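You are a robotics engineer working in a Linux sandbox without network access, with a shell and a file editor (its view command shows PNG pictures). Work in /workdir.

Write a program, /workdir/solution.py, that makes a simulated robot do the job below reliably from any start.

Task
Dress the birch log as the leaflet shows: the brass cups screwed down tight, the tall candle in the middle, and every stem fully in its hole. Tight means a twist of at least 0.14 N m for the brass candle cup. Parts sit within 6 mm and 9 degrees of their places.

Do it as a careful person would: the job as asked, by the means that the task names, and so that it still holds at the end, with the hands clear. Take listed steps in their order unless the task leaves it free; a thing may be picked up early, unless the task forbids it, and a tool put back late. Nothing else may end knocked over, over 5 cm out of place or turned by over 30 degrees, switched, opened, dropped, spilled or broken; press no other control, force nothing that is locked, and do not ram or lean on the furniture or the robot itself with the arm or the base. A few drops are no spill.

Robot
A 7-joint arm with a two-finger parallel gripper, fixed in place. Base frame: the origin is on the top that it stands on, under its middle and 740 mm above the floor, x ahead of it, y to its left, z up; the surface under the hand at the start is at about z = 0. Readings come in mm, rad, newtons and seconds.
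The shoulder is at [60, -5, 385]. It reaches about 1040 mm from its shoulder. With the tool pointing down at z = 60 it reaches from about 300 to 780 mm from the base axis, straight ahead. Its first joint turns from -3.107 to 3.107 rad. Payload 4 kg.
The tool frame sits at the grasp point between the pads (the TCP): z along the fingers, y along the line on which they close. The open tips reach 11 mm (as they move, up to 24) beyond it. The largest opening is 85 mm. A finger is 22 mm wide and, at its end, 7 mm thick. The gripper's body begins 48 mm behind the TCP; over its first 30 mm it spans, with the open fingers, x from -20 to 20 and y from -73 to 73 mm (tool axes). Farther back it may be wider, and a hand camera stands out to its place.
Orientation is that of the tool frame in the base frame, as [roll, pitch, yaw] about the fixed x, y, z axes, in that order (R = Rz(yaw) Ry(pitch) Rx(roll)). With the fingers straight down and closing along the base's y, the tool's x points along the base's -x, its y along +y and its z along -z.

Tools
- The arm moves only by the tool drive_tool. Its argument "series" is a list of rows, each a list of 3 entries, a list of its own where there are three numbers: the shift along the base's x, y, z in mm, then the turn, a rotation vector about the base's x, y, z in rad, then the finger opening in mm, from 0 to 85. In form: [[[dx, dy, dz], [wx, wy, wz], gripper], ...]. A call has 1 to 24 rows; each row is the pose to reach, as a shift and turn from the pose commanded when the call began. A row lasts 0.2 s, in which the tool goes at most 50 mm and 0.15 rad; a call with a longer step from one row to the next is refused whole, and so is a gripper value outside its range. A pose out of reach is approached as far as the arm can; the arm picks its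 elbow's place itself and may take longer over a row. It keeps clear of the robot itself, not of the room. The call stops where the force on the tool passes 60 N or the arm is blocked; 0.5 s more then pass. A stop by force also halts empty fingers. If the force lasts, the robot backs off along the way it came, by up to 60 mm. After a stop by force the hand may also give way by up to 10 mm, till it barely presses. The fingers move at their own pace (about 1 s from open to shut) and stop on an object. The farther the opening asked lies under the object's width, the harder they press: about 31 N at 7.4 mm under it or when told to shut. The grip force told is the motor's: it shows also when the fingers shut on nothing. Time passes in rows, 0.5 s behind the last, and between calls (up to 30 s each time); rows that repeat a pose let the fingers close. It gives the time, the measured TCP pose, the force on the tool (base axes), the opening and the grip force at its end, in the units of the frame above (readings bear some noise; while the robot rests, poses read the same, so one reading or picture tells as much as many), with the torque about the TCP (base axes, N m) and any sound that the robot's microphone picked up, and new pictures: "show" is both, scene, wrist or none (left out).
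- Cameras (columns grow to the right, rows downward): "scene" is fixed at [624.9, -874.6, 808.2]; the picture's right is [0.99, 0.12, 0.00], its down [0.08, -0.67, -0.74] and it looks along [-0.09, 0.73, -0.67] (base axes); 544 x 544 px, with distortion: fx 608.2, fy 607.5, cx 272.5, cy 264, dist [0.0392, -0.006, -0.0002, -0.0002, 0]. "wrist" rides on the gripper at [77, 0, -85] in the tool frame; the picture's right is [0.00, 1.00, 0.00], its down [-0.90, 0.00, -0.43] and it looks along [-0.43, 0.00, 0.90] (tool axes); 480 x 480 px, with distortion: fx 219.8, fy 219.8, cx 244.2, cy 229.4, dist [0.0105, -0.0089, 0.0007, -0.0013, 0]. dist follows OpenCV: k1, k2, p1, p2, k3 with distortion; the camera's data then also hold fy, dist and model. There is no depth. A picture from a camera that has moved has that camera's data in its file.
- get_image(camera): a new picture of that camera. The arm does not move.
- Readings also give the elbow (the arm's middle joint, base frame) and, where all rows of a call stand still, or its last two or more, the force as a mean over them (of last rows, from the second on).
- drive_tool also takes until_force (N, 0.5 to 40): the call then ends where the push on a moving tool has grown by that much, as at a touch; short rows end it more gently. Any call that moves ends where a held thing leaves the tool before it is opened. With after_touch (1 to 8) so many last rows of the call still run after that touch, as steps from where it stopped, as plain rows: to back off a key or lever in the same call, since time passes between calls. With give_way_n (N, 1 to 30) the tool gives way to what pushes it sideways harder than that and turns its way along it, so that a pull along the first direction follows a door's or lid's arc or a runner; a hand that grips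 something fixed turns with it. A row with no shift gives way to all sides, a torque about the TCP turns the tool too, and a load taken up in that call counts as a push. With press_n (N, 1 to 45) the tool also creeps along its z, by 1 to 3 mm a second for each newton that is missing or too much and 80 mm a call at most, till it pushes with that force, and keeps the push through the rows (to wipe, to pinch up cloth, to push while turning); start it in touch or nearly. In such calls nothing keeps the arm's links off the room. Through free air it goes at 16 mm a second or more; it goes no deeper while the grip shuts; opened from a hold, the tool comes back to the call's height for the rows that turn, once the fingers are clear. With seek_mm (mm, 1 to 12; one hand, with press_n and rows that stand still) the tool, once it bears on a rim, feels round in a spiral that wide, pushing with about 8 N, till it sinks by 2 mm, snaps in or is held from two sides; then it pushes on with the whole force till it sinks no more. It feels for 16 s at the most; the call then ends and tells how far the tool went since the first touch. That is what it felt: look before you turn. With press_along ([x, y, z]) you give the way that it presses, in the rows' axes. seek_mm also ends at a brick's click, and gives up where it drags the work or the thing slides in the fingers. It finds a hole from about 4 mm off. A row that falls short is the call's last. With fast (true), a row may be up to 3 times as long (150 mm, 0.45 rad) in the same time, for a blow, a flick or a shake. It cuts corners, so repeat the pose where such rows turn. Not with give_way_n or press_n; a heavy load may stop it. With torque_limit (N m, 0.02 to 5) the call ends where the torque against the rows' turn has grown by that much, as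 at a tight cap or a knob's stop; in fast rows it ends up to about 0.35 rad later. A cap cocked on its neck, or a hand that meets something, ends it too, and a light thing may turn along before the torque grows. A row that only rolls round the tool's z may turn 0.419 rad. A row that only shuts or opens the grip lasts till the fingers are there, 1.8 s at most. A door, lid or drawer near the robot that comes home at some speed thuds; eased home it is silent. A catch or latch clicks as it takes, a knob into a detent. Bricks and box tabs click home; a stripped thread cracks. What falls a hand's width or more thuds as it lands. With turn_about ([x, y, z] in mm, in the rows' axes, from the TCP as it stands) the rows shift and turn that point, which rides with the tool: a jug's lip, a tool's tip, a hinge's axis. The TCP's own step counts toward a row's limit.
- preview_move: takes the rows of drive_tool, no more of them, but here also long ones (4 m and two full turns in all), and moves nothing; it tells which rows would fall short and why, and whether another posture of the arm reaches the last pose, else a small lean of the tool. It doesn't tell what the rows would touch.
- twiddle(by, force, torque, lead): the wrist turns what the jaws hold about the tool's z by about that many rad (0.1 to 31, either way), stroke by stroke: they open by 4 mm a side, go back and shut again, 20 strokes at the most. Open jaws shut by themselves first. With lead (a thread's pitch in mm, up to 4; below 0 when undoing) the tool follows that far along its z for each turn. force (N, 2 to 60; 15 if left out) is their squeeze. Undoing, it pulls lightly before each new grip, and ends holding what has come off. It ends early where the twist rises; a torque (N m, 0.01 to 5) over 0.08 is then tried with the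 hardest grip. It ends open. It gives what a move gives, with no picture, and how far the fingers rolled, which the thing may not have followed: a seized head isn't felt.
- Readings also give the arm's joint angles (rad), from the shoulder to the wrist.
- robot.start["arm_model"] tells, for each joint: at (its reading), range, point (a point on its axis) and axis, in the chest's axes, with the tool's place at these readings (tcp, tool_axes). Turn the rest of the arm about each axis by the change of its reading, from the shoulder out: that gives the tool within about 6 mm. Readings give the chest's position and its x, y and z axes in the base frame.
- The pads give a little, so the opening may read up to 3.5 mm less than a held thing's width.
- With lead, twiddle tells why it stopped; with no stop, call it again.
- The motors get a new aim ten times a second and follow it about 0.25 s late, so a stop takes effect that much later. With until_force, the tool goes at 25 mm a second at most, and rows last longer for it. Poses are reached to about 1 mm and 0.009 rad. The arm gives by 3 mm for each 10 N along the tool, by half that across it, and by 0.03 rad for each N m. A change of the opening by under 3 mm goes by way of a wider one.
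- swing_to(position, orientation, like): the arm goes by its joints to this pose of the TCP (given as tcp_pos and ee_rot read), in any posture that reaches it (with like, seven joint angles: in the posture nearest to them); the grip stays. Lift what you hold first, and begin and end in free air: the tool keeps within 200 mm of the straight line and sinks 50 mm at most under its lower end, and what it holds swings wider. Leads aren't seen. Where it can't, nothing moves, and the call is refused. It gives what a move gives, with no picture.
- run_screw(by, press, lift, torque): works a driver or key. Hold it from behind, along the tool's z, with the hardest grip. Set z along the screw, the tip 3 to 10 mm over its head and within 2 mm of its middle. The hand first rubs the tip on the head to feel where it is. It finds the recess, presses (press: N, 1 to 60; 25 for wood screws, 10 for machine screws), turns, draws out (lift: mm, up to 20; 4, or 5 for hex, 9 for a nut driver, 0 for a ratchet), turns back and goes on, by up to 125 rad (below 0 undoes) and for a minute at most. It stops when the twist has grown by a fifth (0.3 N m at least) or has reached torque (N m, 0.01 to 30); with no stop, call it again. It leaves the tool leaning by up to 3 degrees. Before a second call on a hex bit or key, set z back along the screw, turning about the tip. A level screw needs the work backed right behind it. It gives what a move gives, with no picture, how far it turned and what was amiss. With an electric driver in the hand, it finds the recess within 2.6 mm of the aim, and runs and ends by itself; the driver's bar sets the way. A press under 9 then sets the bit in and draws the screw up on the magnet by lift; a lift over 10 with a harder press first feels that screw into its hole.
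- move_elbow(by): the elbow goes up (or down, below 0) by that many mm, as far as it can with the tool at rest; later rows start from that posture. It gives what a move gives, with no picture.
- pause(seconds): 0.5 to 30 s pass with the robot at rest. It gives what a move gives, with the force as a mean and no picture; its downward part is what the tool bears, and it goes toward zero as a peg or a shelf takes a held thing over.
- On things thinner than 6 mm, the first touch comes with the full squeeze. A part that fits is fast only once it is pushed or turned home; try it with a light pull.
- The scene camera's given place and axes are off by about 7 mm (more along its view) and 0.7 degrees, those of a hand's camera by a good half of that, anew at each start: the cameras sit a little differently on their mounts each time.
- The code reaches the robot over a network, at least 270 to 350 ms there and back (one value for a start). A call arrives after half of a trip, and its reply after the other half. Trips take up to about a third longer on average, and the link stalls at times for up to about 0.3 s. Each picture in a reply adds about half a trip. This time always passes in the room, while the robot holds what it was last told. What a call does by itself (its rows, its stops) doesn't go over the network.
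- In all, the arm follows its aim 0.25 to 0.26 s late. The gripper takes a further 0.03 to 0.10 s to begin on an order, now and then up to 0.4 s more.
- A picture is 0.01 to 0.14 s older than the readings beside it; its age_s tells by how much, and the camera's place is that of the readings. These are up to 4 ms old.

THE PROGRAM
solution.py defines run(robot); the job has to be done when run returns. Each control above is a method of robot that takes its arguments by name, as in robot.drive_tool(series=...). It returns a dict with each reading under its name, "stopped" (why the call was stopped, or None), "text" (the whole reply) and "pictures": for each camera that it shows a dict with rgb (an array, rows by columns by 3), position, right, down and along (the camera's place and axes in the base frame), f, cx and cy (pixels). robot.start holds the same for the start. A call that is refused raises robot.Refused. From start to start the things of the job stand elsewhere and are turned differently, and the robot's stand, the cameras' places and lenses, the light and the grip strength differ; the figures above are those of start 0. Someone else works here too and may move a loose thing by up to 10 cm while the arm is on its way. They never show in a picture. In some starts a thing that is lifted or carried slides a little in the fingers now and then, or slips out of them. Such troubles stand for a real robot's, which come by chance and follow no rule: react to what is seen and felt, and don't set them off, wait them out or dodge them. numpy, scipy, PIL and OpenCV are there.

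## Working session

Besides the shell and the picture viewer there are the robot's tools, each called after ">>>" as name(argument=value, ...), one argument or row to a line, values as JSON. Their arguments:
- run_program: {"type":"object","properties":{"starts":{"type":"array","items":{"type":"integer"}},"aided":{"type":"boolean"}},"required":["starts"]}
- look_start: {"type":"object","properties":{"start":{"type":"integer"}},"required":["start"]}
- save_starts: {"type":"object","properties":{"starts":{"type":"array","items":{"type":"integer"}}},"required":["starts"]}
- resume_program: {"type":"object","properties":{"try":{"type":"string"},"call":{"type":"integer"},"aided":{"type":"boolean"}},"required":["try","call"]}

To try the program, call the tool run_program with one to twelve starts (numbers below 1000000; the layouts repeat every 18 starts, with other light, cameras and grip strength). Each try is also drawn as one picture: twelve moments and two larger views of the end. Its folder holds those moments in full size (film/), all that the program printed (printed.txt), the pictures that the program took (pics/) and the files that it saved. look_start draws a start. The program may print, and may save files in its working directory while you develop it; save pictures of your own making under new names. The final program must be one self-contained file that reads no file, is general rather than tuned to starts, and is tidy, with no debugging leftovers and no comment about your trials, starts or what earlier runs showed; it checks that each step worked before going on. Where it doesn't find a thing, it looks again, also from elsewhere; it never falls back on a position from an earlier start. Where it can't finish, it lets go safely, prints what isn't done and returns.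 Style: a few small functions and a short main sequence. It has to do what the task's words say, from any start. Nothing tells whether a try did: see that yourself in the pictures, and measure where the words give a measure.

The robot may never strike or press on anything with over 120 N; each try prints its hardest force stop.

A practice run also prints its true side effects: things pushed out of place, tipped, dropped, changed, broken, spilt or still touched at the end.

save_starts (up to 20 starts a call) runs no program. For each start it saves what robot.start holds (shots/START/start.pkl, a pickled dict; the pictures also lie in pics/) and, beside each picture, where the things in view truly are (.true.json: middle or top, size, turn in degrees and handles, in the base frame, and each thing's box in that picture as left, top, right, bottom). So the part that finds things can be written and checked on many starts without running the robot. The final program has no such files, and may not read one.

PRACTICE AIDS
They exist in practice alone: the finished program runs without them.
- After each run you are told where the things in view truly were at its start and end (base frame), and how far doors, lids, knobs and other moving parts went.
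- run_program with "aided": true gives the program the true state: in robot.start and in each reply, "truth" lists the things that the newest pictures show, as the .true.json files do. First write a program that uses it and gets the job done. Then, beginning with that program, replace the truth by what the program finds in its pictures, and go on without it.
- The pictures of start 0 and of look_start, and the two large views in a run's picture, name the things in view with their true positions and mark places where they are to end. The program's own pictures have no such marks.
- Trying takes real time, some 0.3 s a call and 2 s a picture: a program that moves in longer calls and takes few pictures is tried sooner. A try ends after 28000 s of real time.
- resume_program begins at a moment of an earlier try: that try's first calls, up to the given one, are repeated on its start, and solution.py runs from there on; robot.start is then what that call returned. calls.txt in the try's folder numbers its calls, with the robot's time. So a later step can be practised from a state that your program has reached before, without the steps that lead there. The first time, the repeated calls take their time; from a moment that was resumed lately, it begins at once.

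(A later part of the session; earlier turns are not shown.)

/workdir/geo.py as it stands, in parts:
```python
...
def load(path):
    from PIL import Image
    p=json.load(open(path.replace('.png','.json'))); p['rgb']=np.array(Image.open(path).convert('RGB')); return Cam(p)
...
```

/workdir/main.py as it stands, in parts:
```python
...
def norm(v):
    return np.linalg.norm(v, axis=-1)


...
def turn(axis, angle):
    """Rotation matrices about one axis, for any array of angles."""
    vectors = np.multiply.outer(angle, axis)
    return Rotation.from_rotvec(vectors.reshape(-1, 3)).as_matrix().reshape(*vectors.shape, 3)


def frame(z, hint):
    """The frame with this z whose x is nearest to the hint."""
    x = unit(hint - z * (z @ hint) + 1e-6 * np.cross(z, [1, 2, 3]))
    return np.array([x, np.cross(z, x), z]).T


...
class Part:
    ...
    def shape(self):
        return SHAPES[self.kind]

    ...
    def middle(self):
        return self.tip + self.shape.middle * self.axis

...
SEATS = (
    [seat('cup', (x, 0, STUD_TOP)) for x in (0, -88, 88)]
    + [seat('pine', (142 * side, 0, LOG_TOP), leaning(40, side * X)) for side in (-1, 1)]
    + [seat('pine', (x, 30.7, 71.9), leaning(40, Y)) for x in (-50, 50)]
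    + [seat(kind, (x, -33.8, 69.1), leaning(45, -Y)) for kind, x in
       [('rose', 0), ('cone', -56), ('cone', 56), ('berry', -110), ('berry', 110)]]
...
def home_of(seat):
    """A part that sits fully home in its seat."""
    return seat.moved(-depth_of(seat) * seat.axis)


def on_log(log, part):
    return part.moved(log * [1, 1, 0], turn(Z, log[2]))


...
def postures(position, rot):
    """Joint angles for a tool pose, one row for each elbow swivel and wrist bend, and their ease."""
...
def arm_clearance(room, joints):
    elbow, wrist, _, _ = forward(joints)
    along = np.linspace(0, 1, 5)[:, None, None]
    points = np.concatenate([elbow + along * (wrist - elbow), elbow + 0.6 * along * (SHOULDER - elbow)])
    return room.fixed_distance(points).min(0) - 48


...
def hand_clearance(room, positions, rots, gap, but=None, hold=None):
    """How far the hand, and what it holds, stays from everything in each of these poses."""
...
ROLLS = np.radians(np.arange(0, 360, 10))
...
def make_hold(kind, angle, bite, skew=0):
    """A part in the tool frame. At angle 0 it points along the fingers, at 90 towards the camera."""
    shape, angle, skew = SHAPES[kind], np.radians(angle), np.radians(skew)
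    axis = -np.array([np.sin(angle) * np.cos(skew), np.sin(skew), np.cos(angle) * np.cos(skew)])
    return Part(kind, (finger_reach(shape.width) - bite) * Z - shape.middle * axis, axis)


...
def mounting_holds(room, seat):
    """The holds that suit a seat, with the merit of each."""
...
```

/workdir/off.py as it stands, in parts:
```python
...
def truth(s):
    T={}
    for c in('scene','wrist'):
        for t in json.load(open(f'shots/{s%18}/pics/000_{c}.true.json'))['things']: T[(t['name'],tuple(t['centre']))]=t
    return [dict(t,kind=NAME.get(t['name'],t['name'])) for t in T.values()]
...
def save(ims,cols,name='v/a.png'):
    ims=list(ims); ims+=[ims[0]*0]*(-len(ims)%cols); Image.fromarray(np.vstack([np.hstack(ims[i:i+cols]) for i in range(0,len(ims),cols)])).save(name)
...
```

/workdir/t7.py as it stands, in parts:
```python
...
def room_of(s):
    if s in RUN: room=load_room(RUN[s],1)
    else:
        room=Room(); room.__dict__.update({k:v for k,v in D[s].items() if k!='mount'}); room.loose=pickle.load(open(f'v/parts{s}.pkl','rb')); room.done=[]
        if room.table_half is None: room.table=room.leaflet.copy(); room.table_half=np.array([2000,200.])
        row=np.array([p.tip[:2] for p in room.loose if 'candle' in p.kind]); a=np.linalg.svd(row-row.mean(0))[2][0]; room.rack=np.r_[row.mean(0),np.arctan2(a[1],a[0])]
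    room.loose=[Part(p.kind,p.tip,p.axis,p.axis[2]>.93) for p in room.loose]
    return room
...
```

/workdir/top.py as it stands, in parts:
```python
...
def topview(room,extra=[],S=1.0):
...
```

```bash
cd /workdir && cat src/p1_vision.py
```

```text
# ---------------------------------------------------------------- pictures

def ramp(x, low, high):
    return np.clip((x - low) / (high - low), 0, 1)


def colour_maps(rgb):
    """How much each pixel looks like each material, from 0 to 1."""
    grey = rgb.mean(2, dtype=np.float32)
    ground = cv2.morphologyEx(grey, cv2.MORPH_CLOSE, np.ones((25, 25)))
    rgb = cv2.GaussianBlur(rgb.astype(np.float32), (0, 0), 0.6)
    r, b = (np.log((rgb[..., k] + 6) / (rgb[..., 1] + 6)) for k in (0, 2))
    light = rgb.max(2)
    red = ramp(r, 0.3, 0.62) * ramp(r + b, -0.5, 0.1)
    brass = ramp(-b - r, 0.1, 0.3) * ramp(-b, 0.35, 0.55) * ramp(r, 0.0, 0.1)
    plain = ramp(-r, -0.8, -0.45) * (1 - brass)
    return {'red': red, 'brass': brass, 'dark': (1 - grey / (ground + 1)) * (ground > 80),
            'green': ramp(-r - b, 0.18, 0.45) * ramp(-r, -0.04, 0.08) * ramp(-b, 0.0, 0.14),
            'brown': ramp(r - b, -0.1, 0.3) * ramp(r, -0.05, 0.14) * ramp(-light, -185, -135) * plain,
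            'wood': ramp(r - b, 0.1, 0.22) * ramp(light, 110, 140) * ramp(r, -0.05, 0) * plain,
            'white': ramp(light, 80, 115) * ramp(r - b, -0.16, -0.04) * ramp(b - r, -0.26, -0.16),
            'table': ramp(b - r, 0.1, 0.2) * ramp(b, 0.02, 0.07) * ramp(light, 35, 50)}


def tool_pose(reading):
    return np.array(reading['tcp_pos']), Rotation.from_euler('xyz', reading['ee_rot']).as_matrix()


class View:
    """A picture from the hand camera. mount is the camera's shift and turn from its given place."""

    def __init__(self, reading, mount):
        self.reading, self.picture = reading, reading['pictures']['wrist']
        self.maps = colour_maps(self.picture['rgb'])
        position, rot = tool_pose(reading)
        self.given = np.array(self.picture['position']), Rotation.from_matrix(
            [self.picture[k] for k in ('right', 'down', 'along')]).as_matrix()
        self.place, self.axes = self.pose(mount)
        hand = np.zeros(self.picture['rgb'].shape[:2], np.uint8)
        for block in finger_blocks(reading['finger_gap'])[:-2]:
            corners = self.project(position + block @ rot.T, flat=True).clip(-2000, 2000)
            cv2.fillConvexPoly(hand, cv2.convexHull(corners.astype(np.int32)), 1)
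        hand[400:] = 1
        margin = 5 if mount.any() else 41
        self.maps['clear'] = 1 - cv2.dilate(hand, np.ones((margin, margin))).astype(np.float32)

    def pose(self, mount):
        place, axes = self.given
        return place + mount[:3] @ axes, Rotation.from_rotvec(-mount[3:]).as_matrix() @ axes

    def project(self, points, mount=None, flat=False):
        """Pixels of base-frame points; those out of sight land outside the picture."""
        place, axes = (self.place, self.axes) if mount is None else self.pose(mount)
        lens, q = self.picture, (points - place) @ axes.T
        depth = np.maximum(q[..., 2], 1e-3)
        x, y = q[..., 0] / depth, q[..., 1] / depth
        if not flat:
            k1, k2, p1, p2, k3 = lens['dist']
            rr = np.minimum(x * x + y * y, 3)
            radial = 1 + rr * (k1 + rr * (k2 + rr * k3))
            x, y = (x * radial + 2 * p1 * x * y + p2 * (rr + 2 * x * x),
                    y * radial + p1 * (rr + 2 * y * y) + 2 * p2 * x * y)
        pixels = np.stack([lens['f'] * x + lens['cx'], lens['fy'] * y + lens['cy']], -1)
        return pixels if flat else np.where(q[..., 2:] > 30, pixels, -99.0)

    def sample(self, name, pixels):
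        grid = np.ascontiguousarray(pixels.clip(-99, 999), np.float32).reshape(len(pixels), -1, 2)
        return cv2.remap(self.maps[name], grid, None, cv2.INTER_LINEAR).reshape(pixels.shape[:-1])

    def contrast(self, colour, points, outward, step, inner=np.inf, play=0):
        """How sharply the colour ends along each outline, and how many of its points are in sight.

        The probes lie step mm apart and at most inner mm inside. The edge may be play steps off.
        """
        pixels = self.project(points)
        offsets = np.maximum(step * np.arange(-3 - play, 4 + play), -inner)[:, None]
        probes = pixels[:, :, None] + (self.project(points + outward) - pixels)[:, :, None] * offsets
        seen = self.sample('clear', probes[:, :, [0, -1]]).prod(2)
        values = (self.sample(colour, probes) * seen[..., None]).sum(1)
        edges = [values[:, k:k + 7] @ [0.25, 0.35, 0.4, 0, -0.4, -0.35, -0.25] for k in range(2 * play + 1)]
        return np.max(edges, 0), seen.sum(1)


def search(score, spread, rounds=18, count=160):
    """The offset with the highest score, by sampling ever closer round the best ones."""
    mean, cover = np.zeros(len(spread)), np.diag(np.square(spread))
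    for _ in range(rounds):
        trials = RANDOM.multivariate_normal(mean, cover, count)
        best = trials[np.argsort(-score(trials))[:count // 8]]
        cover = 0.3 * cover + 0.7 * (best - mean).T @ (best - mean) / len(best)
        mean = best.mean(0)
    return mean


# ---------------------------------------------------------------- fitting parts

def outline_groups(shape, sunk=False):
    """Outline points as groups of (colour, discs, angles): each is the discs' farthest point that way."""
    def shaft(radius, first, last):
        stations = np.repeat(np.linspace(first, last, 7), 2)
        return np.stack([stations, np.full(14, radius)], -1)[:, None], np.radians([90, -90] * 7)

    def cap(discs, degrees):
        return np.array(discs, float)[None], np.radians(degrees)

    body = shape.profile
    if shape.stem:
        return [(shape.colour, *cap(body, np.linspace(-150, 150, 21))),
                (shape.stem, *shaft(STEM_RADIUS, 7, min(body[0][0] - 8, 40))),
                (shape.stem, *cap([(1.3, 0.8), (5, STEM_RADIUS)], [125, 150, 170, 190, 210, 235]))][:1 if sunk else 3]
    if body[1][0] - body[0][0] > 30:
        return [(shape.colour, *shaft(body[0][1], 25, body[1][0] - 5)),
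                (shape.colour, *cap(body[1:], np.linspace(-70, 70, 8))),
                (shape.colour, *cap(body[:1], np.linspace(110, 250, 8)))][:2 if sunk else 3]
    return [(shape.colour, *cap(body, np.arange(0, 360, 12)))]


def outline(discs, angles, tips, axes, eye):
    """Points on the outline of a stack of discs as seen from eye, and the outward direction there."""
    stations, radii = np.broadcast_to(discs, (len(angles), *discs.shape[1:])).transpose(2, 0, 1)
    tips, axes, rows = tips[:, None], axes[:, None], np.arange(len(angles))
    sight = unit(tips + stations.mean(1)[:, None] * axes - eye)
    across = unit(np.cross(axes, sight))
    outward = np.cos(angles)[:, None] * np.cross(sight, across) + np.sin(angles)[:, None] * across
    for _ in range(2):
        along = dot(outward, axes)
        radial = outward - along * axes
        widest = np.argmax(stations * along + radii * norm(radial)[..., None], -1)
        points = tips + stations[rows, widest, None] * axes + radii[rows, widest, None] * unit(radial)
        sight = unit(points - eye)
        outward = unit(outward - dot(outward, sight) * sight)
    return points, outward


def evidence(kind, tips, axes, view, step, sunk=False):
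    """Outline contrast of many poses of a part in one view, and the number of points in sight."""
    return np.sum([view.contrast(colour, *outline(discs, angles, tips, axes, view.place), step,
                                 discs[..., 1].max(), int(discs.shape[1] > 2))
                   for colour, discs, angles in outline_groups(SHAPES[kind], sunk)], 0)


def likeness(part, views):
    """How well the pictures that show it best agree with this pose of a part, from 0 to 1."""
    results = [evidence(part.kind, part.tip[None], part.axis[None], view, 1.6, part.sunk) for view in views]
    return float(np.mean(sorted(total[0] / max(count[0], 18) for total, count in results)[-2:]))


def fit(part, views, slack, tilt, axes, cost, steps):
    """The pose near that of part which suits the pictures best.

    slack and tilt tell how far off it may be along and about the axes; cost(tips, axes, offsets)
    is the price of unlikely poses.
    """
    spread = np.r_[np.broadcast_to(slack, 3), np.broadcast_to(tilt, 3)] + 1e-6
    weights = [200 / max(norm(part.middle - view.place), 150) for view in views]

    def poses(offsets):
        axis = unit(part.axis + np.cross(offsets[:, 3:] @ axes.T, part.axis))
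        return part.middle + offsets[:, :3] @ axes.T - part.shape.middle * axis, axis

    def score(offsets, step):
        tips, axis = poses(offsets)
        return (sum(w * evidence(part.kind, tips, axis, view, step, part.sunk)[0] for w, view in zip(weights, views))
                - cost(tips, axis, offsets / spread))

    best = np.zeros(6)
    for stage, step in enumerate(steps):
        best = best + search(lambda trials: score(best + trials, step), spread / 3 ** stage, 12)
    return Part(part.kind, *(v[0] for v in poses(best[None])), part.sunk)


def unrest(kind, tips, axes, room):
    """How far lying parts in these poses would float above, or sink into, what they lie on."""
    stations, radii = SHAPES[kind].bulk.T
    points = tips[:, None] + stations[:, None] * axes[:, None]
    rims = points - radii[:, None] * unit(Z - axes[:, 2:] * axes)[:, None]
    gap = np.minimum(room.fixed_distance(rims), room.fixed_distance(points) - 0.5 * radii).min(1)
    propped = 0 if SHAPES[kind].stem else 100 * abs(axes[:, 2] - np.cos(np.radians(SHAPES[kind].rest[0])))
    return np.minimum(abs(gap), 15) + np.maximum(-gap, 0) + np.maximum(-room.fixed_distance(tips), 0) + propped


def fit_resting(part, views, room, slack, steps=(2.0, 0.9)):
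    """Fit a loose part: it lies on something, or stands upright on its foot or in its hole."""
    if part.axis[2] < 0.93:
        return fit(part, views, slack, slack / 40, np.eye(3),
                   lambda tips, axes, _: 0.7 * unrest(part.kind, tips, axes, room), steps)
    standing = Part(part.kind, np.r_[part.middle[:2], room.foot_height(part)], Z, True)
    return fit(standing, views, (slack, slack, 0), 0.02 * bool(part.shape.stem), np.eye(3),
               lambda tips, axes, offsets: np.square(offsets[:, 3:]).sum(1), steps)


def recognise(kind, centre, views, room):
    """The likeness and the best pose of a part of this kind whose body is about at centre."""
    shape, results = SHAPES[kind], []
    station = shape.middle if shape.stem else shape.profile[-1][0] / 2

    def consider(guess, bonus):
        part = fit_resting(guess, views, room, 5, (1.8,))
        odd = unrest(kind, part.tip[None], part.axis[None], room)[0] if guess.axis[2] < 0.93 else 0
        results.append((likeness(part, views) + bonus - 0.015 * odd, part))
        return part.tip + station * part.axis

    if not shape.stem or room.over_holder(centre):
        consider(Part(kind, centre - station * Z, Z), 0.04)
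    if kind == 'cup':
        consider(Part(kind, centre * [1, 1, 0] + 34 * Z, -Z), -0.1)
    for jitter in (2, 0.5):
        axes = unit(RANDOM.normal(0, 1, (1500, 3)) * [1, 1, 0.3])
        tips = centre - station * axes + RANDOM.normal(0, jitter, axes.shape) * [1, 1, 3]
        scores = sum(evidence(kind, tips, axes, view, 2.2)[0] for view in views)
        best = np.argmax(scores - 0.5 * unrest(kind, tips, axes, room) - 99 * (axes[:, 2] > 0.9))
        centre = consider(Part(kind, tips[best], axes[best]), 0)
    return max(results, key=lambda result: result[0])


# ---------------------------------------------------------------- fitting the log

LOG_PLAY = (1.5, 1.5, 0.006)


def log_marks(log, room, view, held):
    """The top's long edges and the rims of the empty holes, as far as no part hides them.

    Each group is a colour, a weight, points and outward directions in the log's frame, and a half width.
    """
    edges = np.array([(x, side * FLAT_HALF, LOG_TOP) for side in (-1, 1) for x in np.linspace(-160, 160, 25)])
    mouths = np.array([hole.tip for hole in HOLES if hole not in room.done]).reshape(-1, 3)
    normals = unit((mouths - LOG_AXIS * Z) * (1 - X))
    mouths, normals = np.repeat(mouths, 8, 0), np.repeat(normals, 8, 0)
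    angles = np.arange(len(mouths))[:, None] * np.pi / 4
    spokes = np.cos(angles) * X + np.sin(angles) * np.cross(normals, X)
    eye = local(log, view.place)
    parts = [*map(home_of, room.done), *(part.seen_from(log * [1, 1, 0], turn(Z, log[2])) for part in held)]
    for colour, weight, points, outward, facing, half in (('wood', 0.4, edges, np.sign(edges * Y), Z, FLAT_HALF),
                                                          ('dark', 2.5, mouths + 3.7 * spokes, spokes, normals, 3.7)):
        shown = in_sight(parts, eye, points) & (dot(unit(eye - points), facing)[:, 0] > 0.25)
        if shown.any():
            yield colour, weight, points[shown], outward[shown], half


def fit_log(log, room, views, slack, held=()):
    """The log's pose near this one, from its edges, holes and cups; their contrast, and the most it could be."""
    marks = [(view, *group) for view in views for group in log_marks(log, room, view, held)]
    cups = [home_of(seat).tip[None] for seat in room.done if seat.kind == 'cup']
    spread = turn(Z, log[2]) * slack

    def contrast(offsets, step):
        poses = log + offsets @ spread.T
        return sum([weight * np.array(view.contrast(colour, placed(poses, points), placed(poses * Z, outward), step, half))
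                    for view, colour, weight, points, outward, half in marks]
                   + [evidence('cup', placed(poses, tip)[:, 0], np.tile(Z, (len(poses), 1)), view, step)
                      for view in views for tip in cups], np.zeros((2, len(poses))))

    best = np.zeros(3)
    for stage, step in enumerate((2.5, 0.9)):
        best = best + search(lambda trials: contrast(best + trials, step)[0] - np.square(best + trials).sum(1),
                             np.full(3, 1.5 / 3 ** stage), 8)
    return log + spread @ best, *contrast(best[None], 1.2)[:, 0]


def dark_spots(view):
    """Pixels of the middles of dark ovals on a light ground."""
    dark = view.maps['dark']
    labels, _ = ndimage.label(dark > 0.38)
    spots = [(-999, -999)]
    for number, box in enumerate(ndimage.find_objects(labels), 1):
        rows, columns = np.nonzero(labels[box] == number)
        weights = np.minimum(dark[box][rows, columns], 0.6) - 0.3
        if 3 < len(rows) < 500 and dark[box].max() > 0.5:
            oval = 4 * np.pi * np.sqrt(np.linalg.det(np.cov(columns, rows, bias=True) + np.eye(2) / 12))
            if len(rows) > 0.9 * oval:
                spots.append(np.average([columns + box[1].start, rows + box[0].start], 1, weights))
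    return np.array(spots)


def fit_log_holes(log, views, holes, mount, mount_slack=0.0, tolerances=(4, 2)):
    """The log's pose and the camera's mount from the empty holes, and the holes that were seen."""
    mouths, spots = np.array([h.tip for h in holes]).reshape(-1, 3), [dark_spots(view) for view in views]
    start = np.r_[log, mount]
    scale = np.r_[4, 4, 0.01, np.repeat([6, 0.012], 3) * mount_slack + 1e-9]
    offset, matches = np.zeros(9), []

    def misses(offset):
        values = start + offset * scale
        points = placed(values[:3], mouths)
        return np.concatenate([view.project(points[k], values[3:]) - spot for view, k, spot in matches] + [0.3 * offset])

    for tolerance in tolerances:
        values, matches = start + offset * scale, []
        for view, found in zip(views, spots):
            for k, point in enumerate(placed(values[:3], mouths)):
                gaps = norm(found - view.project(point, values[3:]))
                if gaps.min() * norm(point - view.place) / view.picture['f'] < tolerance:
                    matches.append((view, k, found[gaps.argmin()]))
        offset = least_squares(misses, offset, loss='soft_l1', f_scale=0.4).x
    values = start + offset * scale
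    return values[:3], values[3:], [holes[k] for _, k, _ in matches]


# ---------------------------------------------------------------- reading the whole table

CELL = 5
GROUND = np.stack([*np.meshgrid(*[np.arange(-1100, 1100, CELL)] * 2, indexing='ij'), np.zeros((440, 440))], -1)


def overhead(views, height, colours):
    """For each colour, what the views show on a level plane: colours by views by cells."""
    pixels = [view.project(GROUND + height * Z) for view in views]
    seen = np.array([view.sample('clear', p) for view, p in zip(views, pixels)])
    layers = [np.array([view.sample(colour, p) for view, p in zip(views, pixels)]) * seen for colour in colours]
    return [layer.sum(0) / (seen.sum(0) + 0.3) for layer in layers], [layer.max(0) for layer in layers]


def match(pattern, degrees):
    """Pose of the best match of rectangles (layer, weight, half length, y from, y to) on the ground."""
    window = GROUND[170:271, 170:271]

    def best_at(angle):
        x, y, _ = np.moveaxis(local(Z * angle, window), -1, 0)
        response = sum(cv2.filter2D(layer.astype(np.float32), -1, weight * ramp(half - abs(x), -2.5, 2.5)
                                    * ramp(np.minimum(y - low, high - y), -2.5, 2.5))
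                       for layer, weight, half, low, high in pattern)
        cell = np.unravel_index(response.argmax(), response.shape)
        return response[cell], *GROUND[cell][:2], angle

    rough = max(map(best_at, np.radians(degrees)))
    return np.array(max(map(best_at, rough[3] + np.radians(np.arange(-4, 5))))[1:])


def find_log(views):
    (wood, white), _ = overhead(views, LOG_TOP, ('wood', 'white'))
    return match([(wood, 2, LOG_HALF, -FLAT_HALF, FLAT_HALF), (wood, -1, LOG_HALF + 25, -46, 46),
                  (white * (wood < 0.5), 0.3, LOG_HALF, -44, 44)], np.arange(0, 180, 8))


def search_log(room, views, held=(), like=None):
    """As fit_log, but wherever the log lies. With like, it is known to be turned about as that pose."""
    rough = find_log(views)
    half_turns = (0, 1) if like is None else [np.round((like[2] - rough[2]) / np.pi)]
    fits = [fit_log(rough + np.pi * half_turn * Z, room, views, (9, 4, 0.025), held) for half_turn in half_turns]
    return fit_log(max(fits, key=lambda result: result[1])[0], room, views, LOG_PLAY, held)


def find_holder(views):
    (wood,), _ = overhead(views, HOLDER_TOP, ('wood',))
    inner, outer = HOLDER_HALF, HOLDER_HALF + 20
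    return match([(wood, 2, inner, -inner, inner), (wood, -1, outer, -outer, outer)], np.arange(0, 90, 8))


def find_table(bare):
    """The table's pose and half sizes, from the cells where it is bare. Its y points at the wall."""
    labels, _ = ndimage.label(ndimage.binary_opening(bare, iterations=2))
    cells, bins = GROUND[labels == np.bincount(labels[labels > 0]).argmax()], np.arange(-1600, 1600, CELL)

    def profile(yaw, axis):
        return ndimage.gaussian_filter1d(1.0 * np.histogram(local(Z * yaw, cells)[:, axis], bins)[0], 2)

    yaw = max(np.radians(np.arange(0, 180, 0.5)), key=lambda yaw: np.square(np.diff(profile(yaw, 1))).sum())
    yaw += np.pi * (local(Z * yaw, cells)[:, 1].mean() < 0)
    ends = np.array([bins[:-1][counts > 0.3 * counts.max()][[0, -1]] for counts in (profile(yaw, 0), profile(yaw, 1))])
    return turn(Z, yaw) @ np.r_[ends.mean(1), yaw], np.diff(ends)[:, 0] / 2


def find_leaflet(views, bare, room):
    """The middle of the leaflet's lower edge. It stands before the wall and faces its own -y."""
    (white,), _ = overhead(views, 0, ('white',))
    back = (room.table_margin(GROUND) > 0) * (local(room.table, GROUND)[..., 1] > 0)
    return match([(bare, 1, LEAFLET_HALF + 30, -30, 120), (bare, -2, LEAFLET_HALF, 0, 120),
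                  (white * back * ~bare, 1.5, LEAFLET_HALF, 0, 120), (~back, -2, LEAFLET_HALF, 0, 120)],
                 np.degrees(room.table[2]) + np.arange(-16, 17, 8))


def colour_peaks(views, room, colour):
    """The places in free space where the views agree on a blob of this colour, the clearest first."""
    heights = np.array([12, 24, 38, 54, 70, 86])
    stack = np.array([overhead(views, height, [colour])[0][0] for height in heights])
    blobs = ndimage.gaussian_filter(stack, (0, 1.5, 1.5)) - 0.8 * ndimage.gaussian_filter(stack, (0, 6, 6))
    level, i, j = np.nonzero((blobs > 0.06) & (room.table_margin(GROUND) > -10))
    centres = (GROUND[i, j] + np.outer(heights[level], Z))[np.argsort(-blobs[level, i, j])]
    centres = centres[(room.fixed_distance(centres) > 9) & (nearest(room.mounted(), centres) > 10)]
    peaks = []
    while len(centres) and len(peaks) < 12:
        peaks.append(centres[0])
        centres = centres[norm((centres - centres[0]) * [1, 1, 0.4]) > 30]
    return peaks


def find_parts(views, room, colour, wanted):
    """The loose parts of one colour, as far as they show. wanted has a kind for each of them."""
    guesses, parts, wanted = [], [], list(wanted)
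    for centre in colour_peaks(views, room, colour)[:len(wanted) + 4]:
        near = [view for view in views if view.sample('clear', view.project(centre[None, None]))[0, 0] > 0.5]
        near = sorted(near, key=lambda view: norm(view.place - centre))[:4]
        guesses += [(*recognise(kind, centre, near, room), near) for kind in sorted(set(wanted)) if near]
    for score, part, near in sorted(guesses, key=lambda guess: -guess[0]):
        alone = nearest(parts + room.mounted(), part.middle[None])[0] > 6
        if score > 0.25 and part.kind in wanted and alone:
            wanted.remove(part.kind)
            parts.append(fit_resting(part, near, room, 2, (1.2,)))
            parts[-1].score = score
    return parts


def read_table(views, room, wanted):
    """Enter the big things and the loose parts into room."""
    if room.leaflet is None:
        bare = overhead(views, 0, ('table',))[1][0] > 0.6
        room.table, room.table_half = find_table(bare)
        room.leaflet = find_leaflet(views, bare, room)
    room.holder, room.loose = find_holder(views), []
    for colour in ('red', 'brass', 'green', 'brown', 'white'):
        kinds = [kind for kind in wanted if SHAPES[kind].colour == colour]
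        room.loose += find_parts(views, room, colour, kinds) if kinds else []
        row = np.array([part.tip[:2] for part in room.loose if 'candle' in part.kind and part.axis[2] > 0.9])
        if len(row) == 3:
            along = np.linalg.svd(row - row.mean(0))[2][0]
            room.rack = np.r_[row.mean(0), np.arctan2(along[1], along[0])]
```

```bash
cd /workdir && cat src/dev.py build.py ed.py lg.sh off.py t7.py top.py; nproc; free -g; ls runs | tail -30; df -h . | tail -1
```

```text
# ================= development logging =================
import pickle, time, traceback, functools
_F=open('log.txt','w'); _S={'arm':None,'truth':[],'n':0,'pics':[],'calls':0}
_N={'brass candle cup':'cup','short candle':'short candle','tall candle':'tall candle','pine cone':'cone','berry sprig':'berry','white rose':'rose','pine sprig':'pine','birch log':'log'}
def L(*a):
    arm=_S['arm']; print('%4d c%d p%d'%(arm.reading['t'] if arm else 0,_S['calls'],len(_S['pics'])),*a,file=_F,flush=True)
def report(t): L('!!! FAILED',t); print(int(_S['arm'].reading['t']),str(t)[:40])
def r1(v): return str(np.round(v,1).tolist()).replace(' ','')
def _err(part,rot=None):
    T=[t for t in _S['truth'] if _N.get(t['name'])==part.kind]
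    if not T: return 'no truth'
    t=min(T,key=lambda t:norm(np.array(t['centre'])-part.middle)); Ln=t['size'][2]; e=part.tip+part.axis*Ln/2-t['centre']
    dt=np.degrees(np.arccos(np.clip(part.axis[2],-1,1)))-t['tilt']; dy=(np.degrees(np.arctan2(part.axis[1],part.axis[0]))-t['yaw']+270)%360-180
    return 'e%s tilt%d%+.0f yaw%+.0f'%(r1(e if rot is None else rot.T@e),t['tilt'],dt,dy if t['tilt']>15 else 0)
def _logerr(log):
    T=[t for t in _S['truth'] if t['name']=='birch log']
    return r1(log[:2]-T[0]['centre'][:2])+' %.1f'%((np.degrees(log[2])-T[0]['yaw']+180)%360-180) if T else r1(log*[1,1,57.3])
def _hold(h): return 'mid%s ang%.0f skew%.0f'%(r1(h.middle),np.degrees(np.arctan2(-h.axis[0],-h.axis[2])),np.degrees(np.arcsin(h.axis[1])))
class _Robot:
    def __init__(s,r): s.r=r; s.start=r.start; s.Refused=r.Refused
    def __getattr__(s,n):
        def f(**k):
            try: o=getattr(s.r,n)(**k); _S['calls']+=1
            except s.Refused as e: L('   REFUSED',n,e,str(k)[:200] if n!='swing_to' else r1(k['position'])+str(np.round(k['like'],2))); raise
            if o.get('truth') and o.get('pictures'): _S['truth']=o['truth']
            if 'wrist' in (o.get('pictures') or {}):
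                a=_S['arm']; _S['pics'].append(1); room=_S.get('room')
                w=o['pictures']['wrist']; rd={**a.reading,**o,'text':'','pictures':{'wrist':{**w,'rgb':cv2.imencode('.png',w['rgb'])[1].tobytes()}}}
                with open('p%03d.pkl'%len(_S['pics']),'wb') as fh: pickle.dump(dict(reading=rd,mount=a.mount,hold=a.hold and dict(vars(a.hold)),log=room and room.log),fh)
            if o.get('heard'): L('    HEARD',o['heard'])
            if n=='move_elbow': L('    elbow',int(k['by']),o['elbow'][2]-_S['arm'].reading['elbow'][2])
            if o.get('stopped') or n=='twiddle': L('   ',n,'stop:',str(o['stopped'])[:70],'F',o.get('force'),'z',o['tcp_pos'][2],'gap',o['finger_gap'],[(k,v) for k,v in o.items() if 'roll' in k])
            return o
        return f
def _wrap(name,after):
    f=globals()[name]
    @functools.wraps(f)
    def g(*a,**k):
        r=f(*a,**k)
        try: m=after(r,*a,**k); m is not None and L(name,m)
        except Exception as e: L(name,'logfail',repr(e))
        return r
    globals()[name]=g
def _dump(room,name):
    d=dict(vars(room)); d['loose']=[(p.kind,p.tip,p.axis) for p in room.loose]; d['done']=[SEATS.index(s) for s in room.done]; d['mount']=_S['arm'].mount; pickle.dump(d,open(name,'wb'))
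def _sv(r,arm,room,*a):
    _S['room']=room; _S['n']+=1; _dump(room,'room%d.pkl'%_S['n']); return ' '.join('%s%.2f'%(p.kind[:2],getattr(p,'score',0)) for p in room.loose)+' n=%d'%len(room.loose)
_wrap('survey',_sv)
_wrap('calibrate',lambda r,arm,room,v:r1(arm.mount*[1,1,1,57,57,57])+' log '+_logerr(room.log))
_wrap('measure_hold',lambda r,arm,view:'%.2f %s %s'%(likeness(arm.hold.moved(arm.position,arm.rot),[view]),_hold(arm.hold),_err(arm.hold.moved(arm.position,arm.rot),arm.rot)))
_wrap('choose_grip',lambda r,room,part,holds:'%s %s %.1f %s gap%s lean%s %s'%(part.kind,r1(part.middle),r[0],r[1] and _hold(r[1]),r[2] and r[2].gap,r[2] and r[2].rot is not None and int(np.degrees(np.arccos(-r[2].rot[2,2]))),'MOVE' if r[3] else ''))
_wrap('look_closely',lambda r,arm,room,part,plan:'%.2f %s'%(likeness(part,r),_err(part)))
_wrap('aligned',lambda r,hold,target,rot:('target '+_err(target)) if _S['arm'].hold is None else None)
_wrap('take',lambda r,arm,*a:_hold(arm.hold))
_wrap('set_down',lambda r,arm,room,*a:r1(room.loose[-1].middle))
_wrap('bring_to',lambda r,arm,room,seat:'score %.1f gap %.0f lean %.0f yz %.2f'%(r.score,r.gap,np.degrees(np.arccos(-r.rot[2,2])),r.rot[2,1]))
_wrap('fit_log',lambda r,log,room,views,slack,held=():'%s q %.2f n %d'%(_logerr(r[0]),r[1]/max(r[2],1),r[2]))
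_wrap('advance',lambda r,arm,*a:'depth %.1f'%r)
_wrap('press_home',lambda r,arm,axis,way:'%.1f of %.1f'%(r,way))
_cl=Arm.clasp
def _clasp(arm,shape):
    r=_cl(arm,shape); L('clasp',r,'asked %.1f gap %.1f F %.1f'%(arm.gap,arm.reading['finger_gap'],arm.reading['gripper_force'])); return r
Arm.clasp=_clasp
def _seated(r,room,seat,views):
    home=on_log(room.log,home_of(seat)); T=[t for t in _S['truth'] if _N.get(t['name'])==seat.kind]
    m='%s seat%d fit out %.1f like %.2f'%(seat.kind,SEATS.index(seat),r[1],r[2])
    if T:
        t=min(T,key=lambda t:norm(np.array(t['centre'])-home.middle)); e=frame(home.axis,Z if home.axis[2]<.99 else X).T@(t['centre']-home.tip-home.axis*t['size'][2]/2); m+=' TRUE up/side/out %s tilt %d'%(r1(e),t['tilt'])
    return m+' ======'
_wrap('seated',_seated)
_ArmInit=Arm.__init__
def _ai(self,robot): _S['arm']=None; _ArmInit(self,robot); _S['arm']=self
Arm.__init__=_ai
_run=run
def run(robot):
    try: _run(_Robot(robot))
    except Exception: L(traceback.format_exc()); print(traceback.format_exc()[-90:])
    L('end')
import glob,sys
main=''.join(open(f).read() for f in sorted(glob.glob('/workdir/src/p*.py')))
open('/workdir/main.py','w').write(main)
if len(sys.argv)>1:
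    open('/workdir/solution.py','w').write(main+''.join('\n\n'+open(f'/workdir/src/{n}.py').read() for n in sys.argv[1:] if n!='final'))
def sub(f,a,b):
    f={'0':'src/p0_shapes.py','1':'src/p1_vision.py','2':'src/p2_planner.py','3':'src/p3_robot.py','d':'src/dev.py'}.get(f,f)
    s=open(f).read(); assert s.count(a)==1,(f,a,s.count(a)); open(f,'w').write(s.replace(a,b))
#!/bin/bash
# lg.sh run [from to] : compact log
awk -v a=${2:-0} -v b=${3:-99999} '$1>=a && $1<=b' runs/$1/log.txt | grep -v "twiddle stop: None" | sed 's/drive_tool stop: stopped in row \([0-9]*\): the force on the tool changed[^F]*F/touch r\1 F/;s/measure_hold/mh/;s/choose_grip/cg/;s/look_closely/lc/;s/aligned target/at/;s/ mid\[/ [/;s/skew/sk/;s/ \[\]$//;s/ c[0-9]* p/ p/;s/  */ /g;s/TRUE up.side.out/T/;s/ ======//' | cut -c1-120
import pickle,json,glob,time,numpy as np
from main import *
from PIL import Image
NAME={'brass candle cup':'cup','short candle':'short candle','tall candle':'tall candle','pine cone':'cone','berry sprig':'berry','white rose':'rose','pine sprig':'pine','birch log':'log'}
def truth(s):
    T={}
    for c in('scene','wrist'):
        for t in json.load(open(f'shots/{s%18}/pics/000_{c}.true.json'))['things']: T[(t['name'],tuple(t['centre']))]=t
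    return [dict(t,kind=NAME.get(t['name'],t['name'])) for t in T.values()]
def readings(run): return [o for o in pickle.load(open(f'runs/{run}/log.pkl','rb')) if 'wrist' in o.get('pictures',{})]
def draw(view,parts,scale=1,mask=True):
    im=view.picture['rgb'].copy()
    if mask: im=(im*(0.5+0.5*view.maps['clear'][...,None])).astype(np.uint8)
    im=cv2.resize(im,None,fx=scale,fy=scale,interpolation=cv2.INTER_CUBIC)
    for p in parts:
        if isinstance(p,np.ndarray): pts=[p]
        else: pts=[outline(d,a,p.tip[None],p.axis[None],view.place)[0][0] for c,d,a in outline_groups(p.shape)]
        for P in pts:
            for u,v in (view.project(P)+.5)*scale-.5:
                if 0<u<im.shape[1] and 0<v<im.shape[0]: cv2.circle(im,(int(round(u)),int(round(v))),1,(0,255,255),-1)
    return im
def save(ims,cols,name='v/a.png'):
    ims=list(ims); ims+=[ims[0]*0]*(-len(ims)%cols); Image.fromarray(np.vstack([np.hstack(ims[i:i+cols]) for i in range(0,len(ims),cols)])).save(name)
def pic(run,n):
    d=pickle.load(open(f'runs/{run}/p{n:03d}.pkl','rb')); w=d['reading']['pictures']['wrist']
    if isinstance(w['rgb'],bytes): w['rgb']=cv2.imdecode(np.frombuffer(w['rgb'],np.uint8),1)
    v=View(d['reading'],d['mount']); v.log=d['log']; v.truth=[dict(t,kind=NAME.get(t['name'],t['name'])) for t in d['reading'].get('truth',[])]
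    v.pos,v.rot=tool_pose(d['reading']); v.hold=d['hold'] and Part(**d['hold']); return v
def crop(view,parts,centre,half=80,scale=4):
    im=draw(view,parts,scale,False); u,v=(view.project(centre)*scale).astype(int); h=half*scale
    im=np.pad(im,((h,h),(h,h),(0,0))); return im[v:v+2*h,u:u+2*h]
def true_part(t):
    y=np.radians(t['yaw']-90);k=np.radians(t['tilt']); a=np.array([np.cos(y)*np.sin(k),np.sin(y)*np.sin(k),np.cos(k)])
    return Part(t['kind'],np.array(t['centre'])-a*t['size'][2]/2,a)
def npics(run): return len(glob.glob(f'runs/{run}/p[0-9]*.pkl'))
def takes(run):
    "picture numbers of pre-grasp views and kinds"
    out=[];kind=None
    for l in open(f'runs/{run}/log.txt'):
        w=l.split()
        if len(w)>4 and w[3]=='choose_grip': kind=w[4]+(' candle' if w[5]=='candle' else '')
        if len(w)>4 and w[3]=='aligned': out.append((int(w[2][1:]),kind))
    return out
def load_room(run,n):
    d=pickle.load(open(f'runs/{run}/room{n}.pkl','rb')); r=Room(); r.__dict__.update(d); r.loose=[Part(*p) for p in d['loose']]; r.done=[SEATS[k] for k in d["done"]]
    if r.table_half is None: r.table=r.leaflet.copy(); r.table_half=np.array([2000,200.])
    return r
from off import *
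import sys
D=pickle.load(open('v/t1.pkl','rb'))
RUN={0:'019_start18',1:'013_start1',2:'019_start20',3:'013_start3',5:'018_start5',7:'018_start7',9:'013_start9',10:'018_start10',11:'020_start29',12:'019_start30',13:'020_start31',14:'019_start32',15:'020_start33',16:'013_start16',17:'020_start35'}
def room_of(s):
    if s in RUN: room=load_room(RUN[s],1)
    else:
        room=Room(); room.__dict__.update({k:v for k,v in D[s].items() if k!='mount'}); room.loose=pickle.load(open(f'v/parts{s}.pkl','rb')); room.done=[]
        if room.table_half is None: room.table=room.leaflet.copy(); room.table_half=np.array([2000,200.])
        row=np.array([p.tip[:2] for p in room.loose if 'candle' in p.kind]); a=np.linalg.svd(row-row.mean(0))[2][0]; room.rack=np.r_[row.mean(0),np.arctan2(a[1],a[0])]
    room.loose=[Part(p.kind,p.tip,p.axis,p.axis[2]>.93) for p in room.loose]
    return room
def ang(h): return int(round(np.degrees(np.arctan2(-h.axis[0],-h.axis[2]))))
if __name__=='__main__':
  for s in map(int,sys.argv[1:]):
    room=room_of(s); out=[]; T0=time.time(); T=truth(s)
    for p in room.loose:
        t=min((t for t in T if t['kind']==p.kind),key=lambda t:norm(t['centre']-p.middle)); e=norm(p.tip+p.axis*t['size'][2]/2-t['centre'])
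        if e>8: out.append('SURVEY %s e%.0f'%(p.kind,e))
    for k,st in enumerate(SEATS):
        holds=mounting_holds(room,st); opts=[(direct_grip(room,p,holds),p) for p in room.loose if p.kind==st.kind]
        if not opts: out.append('MISSING '+st.kind); room.done.append(st); continue
        (sc,h,take),p=max(opts,key=lambda o:o[0][0]); m=max(m for _,m in holds); txt='%d%s[%.0f] %.0f'%(k,st.kind[:4],m,sc)
        if sc<=0:
            r=choose_grip(room,p,holds); txt+=' r%d ->%.0f'%(norm(p.middle),r[0])+(' MOVE a%d sk%d'%(ang(r[1]),np.degrees(np.arcsin(r[1].axis[1]))) if r[3] else ''); sc=r[0]+2*bool(r[3])
        if sc<-2 or m<-3: out.append(txt)
        room.loose.remove(p); room.done.append(st)
    print(s,'; '.join(out),flush=True)
from t7 import *
def topview(room,extra=[],S=1.0):
    xs=np.arange(-200,1050,2/S); ys=np.arange(650,-600,-2/S); P=np.stack([*np.meshgrid(xs,ys),np.zeros((len(ys),len(xs)))],-1)
    im=np.full(P.shape,235,np.uint8); im[room.table_margin(P)<0]=150
    for z,c in ((75,(200,200,170)),(20,(190,150,90))): im[room.fixed_distance(P+z*Z,-999)<0]=c
    for r in (240,720): im[abs(norm(P[...,:2]-(60,0))-r)<1.5]=(120,120,255)
    C={'red':(220,0,0),'brass':(200,160,0),'green':(0,130,0),'brown':(110,60,20),'white':(255,255,255)}
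    for p in room.loose+extra:
        for z in (5,20,45,70): im[p.distance(P+z*Z)<0]=C[p.shape.colour]
        cv2.line(im,*[(int((q[0]+200)*S/2),int((650-q[1])*S/2)) for q in (p.tip,p.middle)],(0,0,0),1)
    for h in SEATS[3:12]: q=on_log(room.log,h).tip; cv2.circle(im,(int((q[0]+200)*S/2),int((650-q[1])*S/2)),2,(0,0,0),-1)
    return im
if __name__=='__main__': save([topview(room_of(int(s)),S=.8) for s in sys.argv[1:]],3)
2
               total        used        free      shared  buff/cache   available
Mem:               3           0           3           0           0           3
Swap:              0           0           0
013_start1
013_start16
013_start3
013_start9
014_start1
014_start2
014_start5
015_start1
015_start2
015_start5
016_start0
016_start10
016_start11
016_start17
017_start10
017_start11
017_start14
017_start17
018_start10
018_start14
018_start5
018_start7
019_start18
019_start20
019_start30
019_start32
020_start29
020_start31
020_start33
020_start35
/dev/vda        252G  3.1G   79G   4% /
```

```bash
cd /workdir && export OMP_NUM_THREADS=1 && python3 -c "
import pickle,numpy as np
s=pickle.load(open('shots/11/start.pkl','rb'))
print(s.keys())
print(s['arm_model'])
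print(s['text'][:1500])
"
cat > t26.py <<'E'
from t7 import *
room=room_of(11)
print('log',room.log, 'holder',room.holder,'leaflet',room.leaflet)
for k,st in enumerate(SEATS):
    home=on_log(room.log,home_of(st)); print(k,st.kind,home.tip.round(),int(norm(home.tip[:2]-(60,0))),[round(m) for h,m in mounting_holds(room,st)]); room.done.append(st)
room.done=[]
st=SEATS[1]; hold=make_hold('cup',0,9); home=on_log(room.log,home_of(st))
rots = frame(home.axis, Z) @ turn(Z, ROLLS) @ frame(hold.axis, Z).T
pos=home.tip-rots@hold.tip
for k in range(0,36,3):
    out=[]
    for z in (pos[k][2],pos[k][2]+34,290):
        j,e=postures(np.r_[pos[k][:2],z],rots[k]); c=arm_clearance(room,j); b=e.argmax(); out.append('%.2f c%.0f %s'%(e[b],c[b],j[b].round(2)))
    print(k,pos[k].round(),hand_clearance(room,pos[k],rots[k],41,st).round(),*out,sep='\n    ')
    if k>6: break
E
python3 t26.py
```

```text
dict_keys(['stopped', 'text', 't', 'tcp_pos', 'ee_rot', 'force', 'wrist_torque', 'finger_gap', 'gripper_force', 'joint angles', 'elbow', 'chest position', 'chest axes', 'pictures', 'arm_model'])
{'at': [-0.09687, 0.49655, 0.6367, 1.38614, -0.29426, 1.35385, -2.40314], 'range': [[-3.05433, 3.05433], [-2.19911, 2.19911], [-3.05433, 3.05433], [0.03491, 2.53073], [-3.05433, 3.05433], [-2.04204, 2.04204], [-3.05433, 3.05433]], 'point': [[60.0, 0.0, -128.3], [59.5, -5.3, 0.0], [158.6, -21.4, 185.0], [262.2, -26.3, 368.2], [416.6, -158.5, 321.5], [493.2, -228.0, 298.7], [493.3, -227.9, 131.3]], 'axis': [[0.0, 0.0, 1.0], [0.0967, 0.9953, 0.0], [-0.4742, 0.046, -0.8792], [0.598, 0.7498, -0.2833], [-0.7222, 0.6573, 0.2151], [0.6731, 0.7396, 0.0], [-0.0001, 0.0, 1.0]], 'slides': [False, False, False, False, False, False, False], 'tcp': [493.3, -227.9, -10.8], 'tool_axes': [[-1.0, -0.0001, -0.0001], [-0.0001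, 1.0, 0.0], [0.0001, 0.0, -1.0]]}
t: 0.0
tcp_pos: [493.4, -228.0, 374.0]
ee_rot: [-3.142, 0.0, 3.141]
force: [0.7, 0.5, -1.0]
wrist_torque: [-0.01, 0.04, -0.02]
finger_gap: 85.4
gripper_force: 0.1
joint angles: [-0.096, 0.497, 0.637, 1.386, -0.295, 1.354, -2.403]
elbow: [263.9, -24.0, 754.7]
chest position: [0.0, 0.1, 384.7]
chest axes: [[1.0, 0.0, 0.0], [0.0, 1.0, 0.0], [0.0, 0.0, 1.0]]
log [325.16473261 -80.25665456   0.80753214] holder [ 670.         -250.            0.78539816] leaflet [570.         105.           5.49778714]
0 cup [325. -80.  76.] 277 [2]
1 cup [ 264. -144.   76.] 249 [-102]
2 cup [386. -17.  76.] 326 [2]
3 pine [ 239. -170.   54.] 247 [3, 2, 3, 2, 3, 2, 2, 1, 2, 0]
4 pine [411.   9.  54.] 351 [3, 2, 3, 2, 3, 2, 2, 1, 2, 0]
5 pine [ 281. -108.   50.] 246 [-101, -102, 0, -1, 1, 0, 1, 0, 1, 0]
6 pine [351. -35.  50.] 292 [2, 1, 3, 2, 3, 2, 2, 1, 2, 0]
7 rose [335. -90.  49.] 289 [3, 2, 3, 2, 3, 2, 2, 1, -10, -5]
8 cone [ 297. -130.   49.] 270 [3, 2, 2, 2, 1, 0, -2, -1, -102, -104]
9 cone [374. -49.  49.] 317 [3, 2, 3, 2, -4, -2, -5, -2, -5, -2]
10 berry [ 259. -169.   49.] 261 [3, 2, 3, 2, 3, 1, 1, 0, -2, -1]
11 berry [411. -10.  49.] 351 [3, 2, 3, 2, 1, 2, -3, -1, -3, -1]
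12 tall candle [325. -80.  90.] 277 [3, 0, 2, -1, 1, -2, -2, -5]
13 short candle [ 264. -144.   90.] 249 [2, -1, 2, -1, 1, -2, -1, -4]
14 short candle [386. -17.  90.] 326 [3, 0, 2, -1, 1, -2, -2, -4]
0
    [ 264. -144.  116.]
    18.0
    0.03 c38 [-0.61  0.57 -0.    2.5   0.    0.07  2.83]
    0.06 c49 [-0.61  0.44 -0.    2.47  0.    0.23  2.83]
    0.17 c64 [-1.91  0.13 -1.41  2.26  0.17  0.87  2.6 ]
3
    [ 264. -144.  116.]
    18.0
    0.03 c38 [-0.61  0.57 -0.    2.5   0.    0.07 -2.93]
    0.06 c49 [-0.61  0.44 -0.    2.47  0.    0.23 -2.93]
    0.17 c64 [ 0.68  0.13  1.41  2.26 -0.17  0.87 -2.71]
6
    [ 264. -144.  116.]
    18.0
    0.03 c38 [-0.61  0.57 -0.    2.5   0.    0.07 -2.41]
    0.06 c49 [-0.61  0.44 -0.    2.47  0.    0.23 -2.41]
    0.23 c65 [-0.61  0.03 -0.    2.26  0.    0.86 -2.41]
9
    [ 264. -144.  116.]
    18.0
    0.03 c38 [-0.61  0.57 -0.    2.5   0.    0.07 -1.88]
    0.06 c49 [-0.61  0.44 -0.    2.47  0.    0.23 -1.88]
    0.24 c65 [-0.61  0.03 -0.    2.26  0.    0.86 -1.88]
```

```bash
cd /workdir && export OMP_NUM_THREADS=1 && python3 -c "
from t7 import *
from top import topview
for t in truth(3): print(t['kind'],np.round(t['centre']),t.get('tilt'),t.get('yaw'))
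room=room_of(3)
for p in room.loose: print(p.kind,p.tip.round(),p.middle.round())
a=np.array(Image.open('shots/3/pics/000_scene.png').convert('RGB')); a=cv2.resize(a,None,fx=1.6,fy=1.6,interpolation=cv2.INTER_CUBIC)
b=topview(room,S=1.45)[:a.shape[0]]
b=np.pad(b,((0,a.shape[0]-b.shape[0]),(0,0),(0,0)))
Image.fromarray(np.hstack([a,b])).save('v/a.png')
"
```

```text
log [310. 275.  43.] 0 -90.0
short candle [409. 520.  53.] 0 -96.0
tall candle [415. 574.  73.] 0 -96.0
short candle [403. 465.  53.] 0 -96.0
cone [153. 200.  22.] 108 -104.0
berry [207. 131.  13.] 77 24.0
cone [ 507. -163.   22.] 108 -62.0
rose [ 195. -242.   39.] 123 179.0
pine [287. -44.  70.] 1 -85.0
berry [ 234. -258.   13.] 77 149.0
pine [416. 276.  24.] 89 1.0
pine [456. -29.  24.] 89 -12.0
pine [ 365. -234.   24.] 89 52.0
cup [214. 349.  17.] 0 -82.0
cup [244. 524.  17.] 0 122.0
cup [181. 658.  17.] 0 -149.0
berry [191. 170.   1.] [214. 111.  18.]
berry [ 210. -291.    0.] [ 246. -239.   18.]
short candle [407. 519.   8.] [407. 519.  71.]
short candle [401. 464.   8.] [401. 464.  71.]
tall candle [412. 573.   8.] [412. 573. 108.]
cup [213. 349.  -0.] [213. 349.  25.]
cup [181. 658.   0.] [181. 658.  25.]
cup [243. 525.  -0.] [243. 525.  25.]
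pine [469.  31.  19.] [451. -47.  24.]
pine [415. 339.  19.] [416. 259.  24.]
pine [ 315. -195.   22.] [ 378. -244.   24.]
pine [283. -47.   8.] [285. -46.  88.]
cone [ 544. -147.   35.] [ 492. -168.   20.]
cone [191. 187.  37.] [139. 205.  18.]
rose [ 189. -277.   63.] [ 197. -225.   29.]
```

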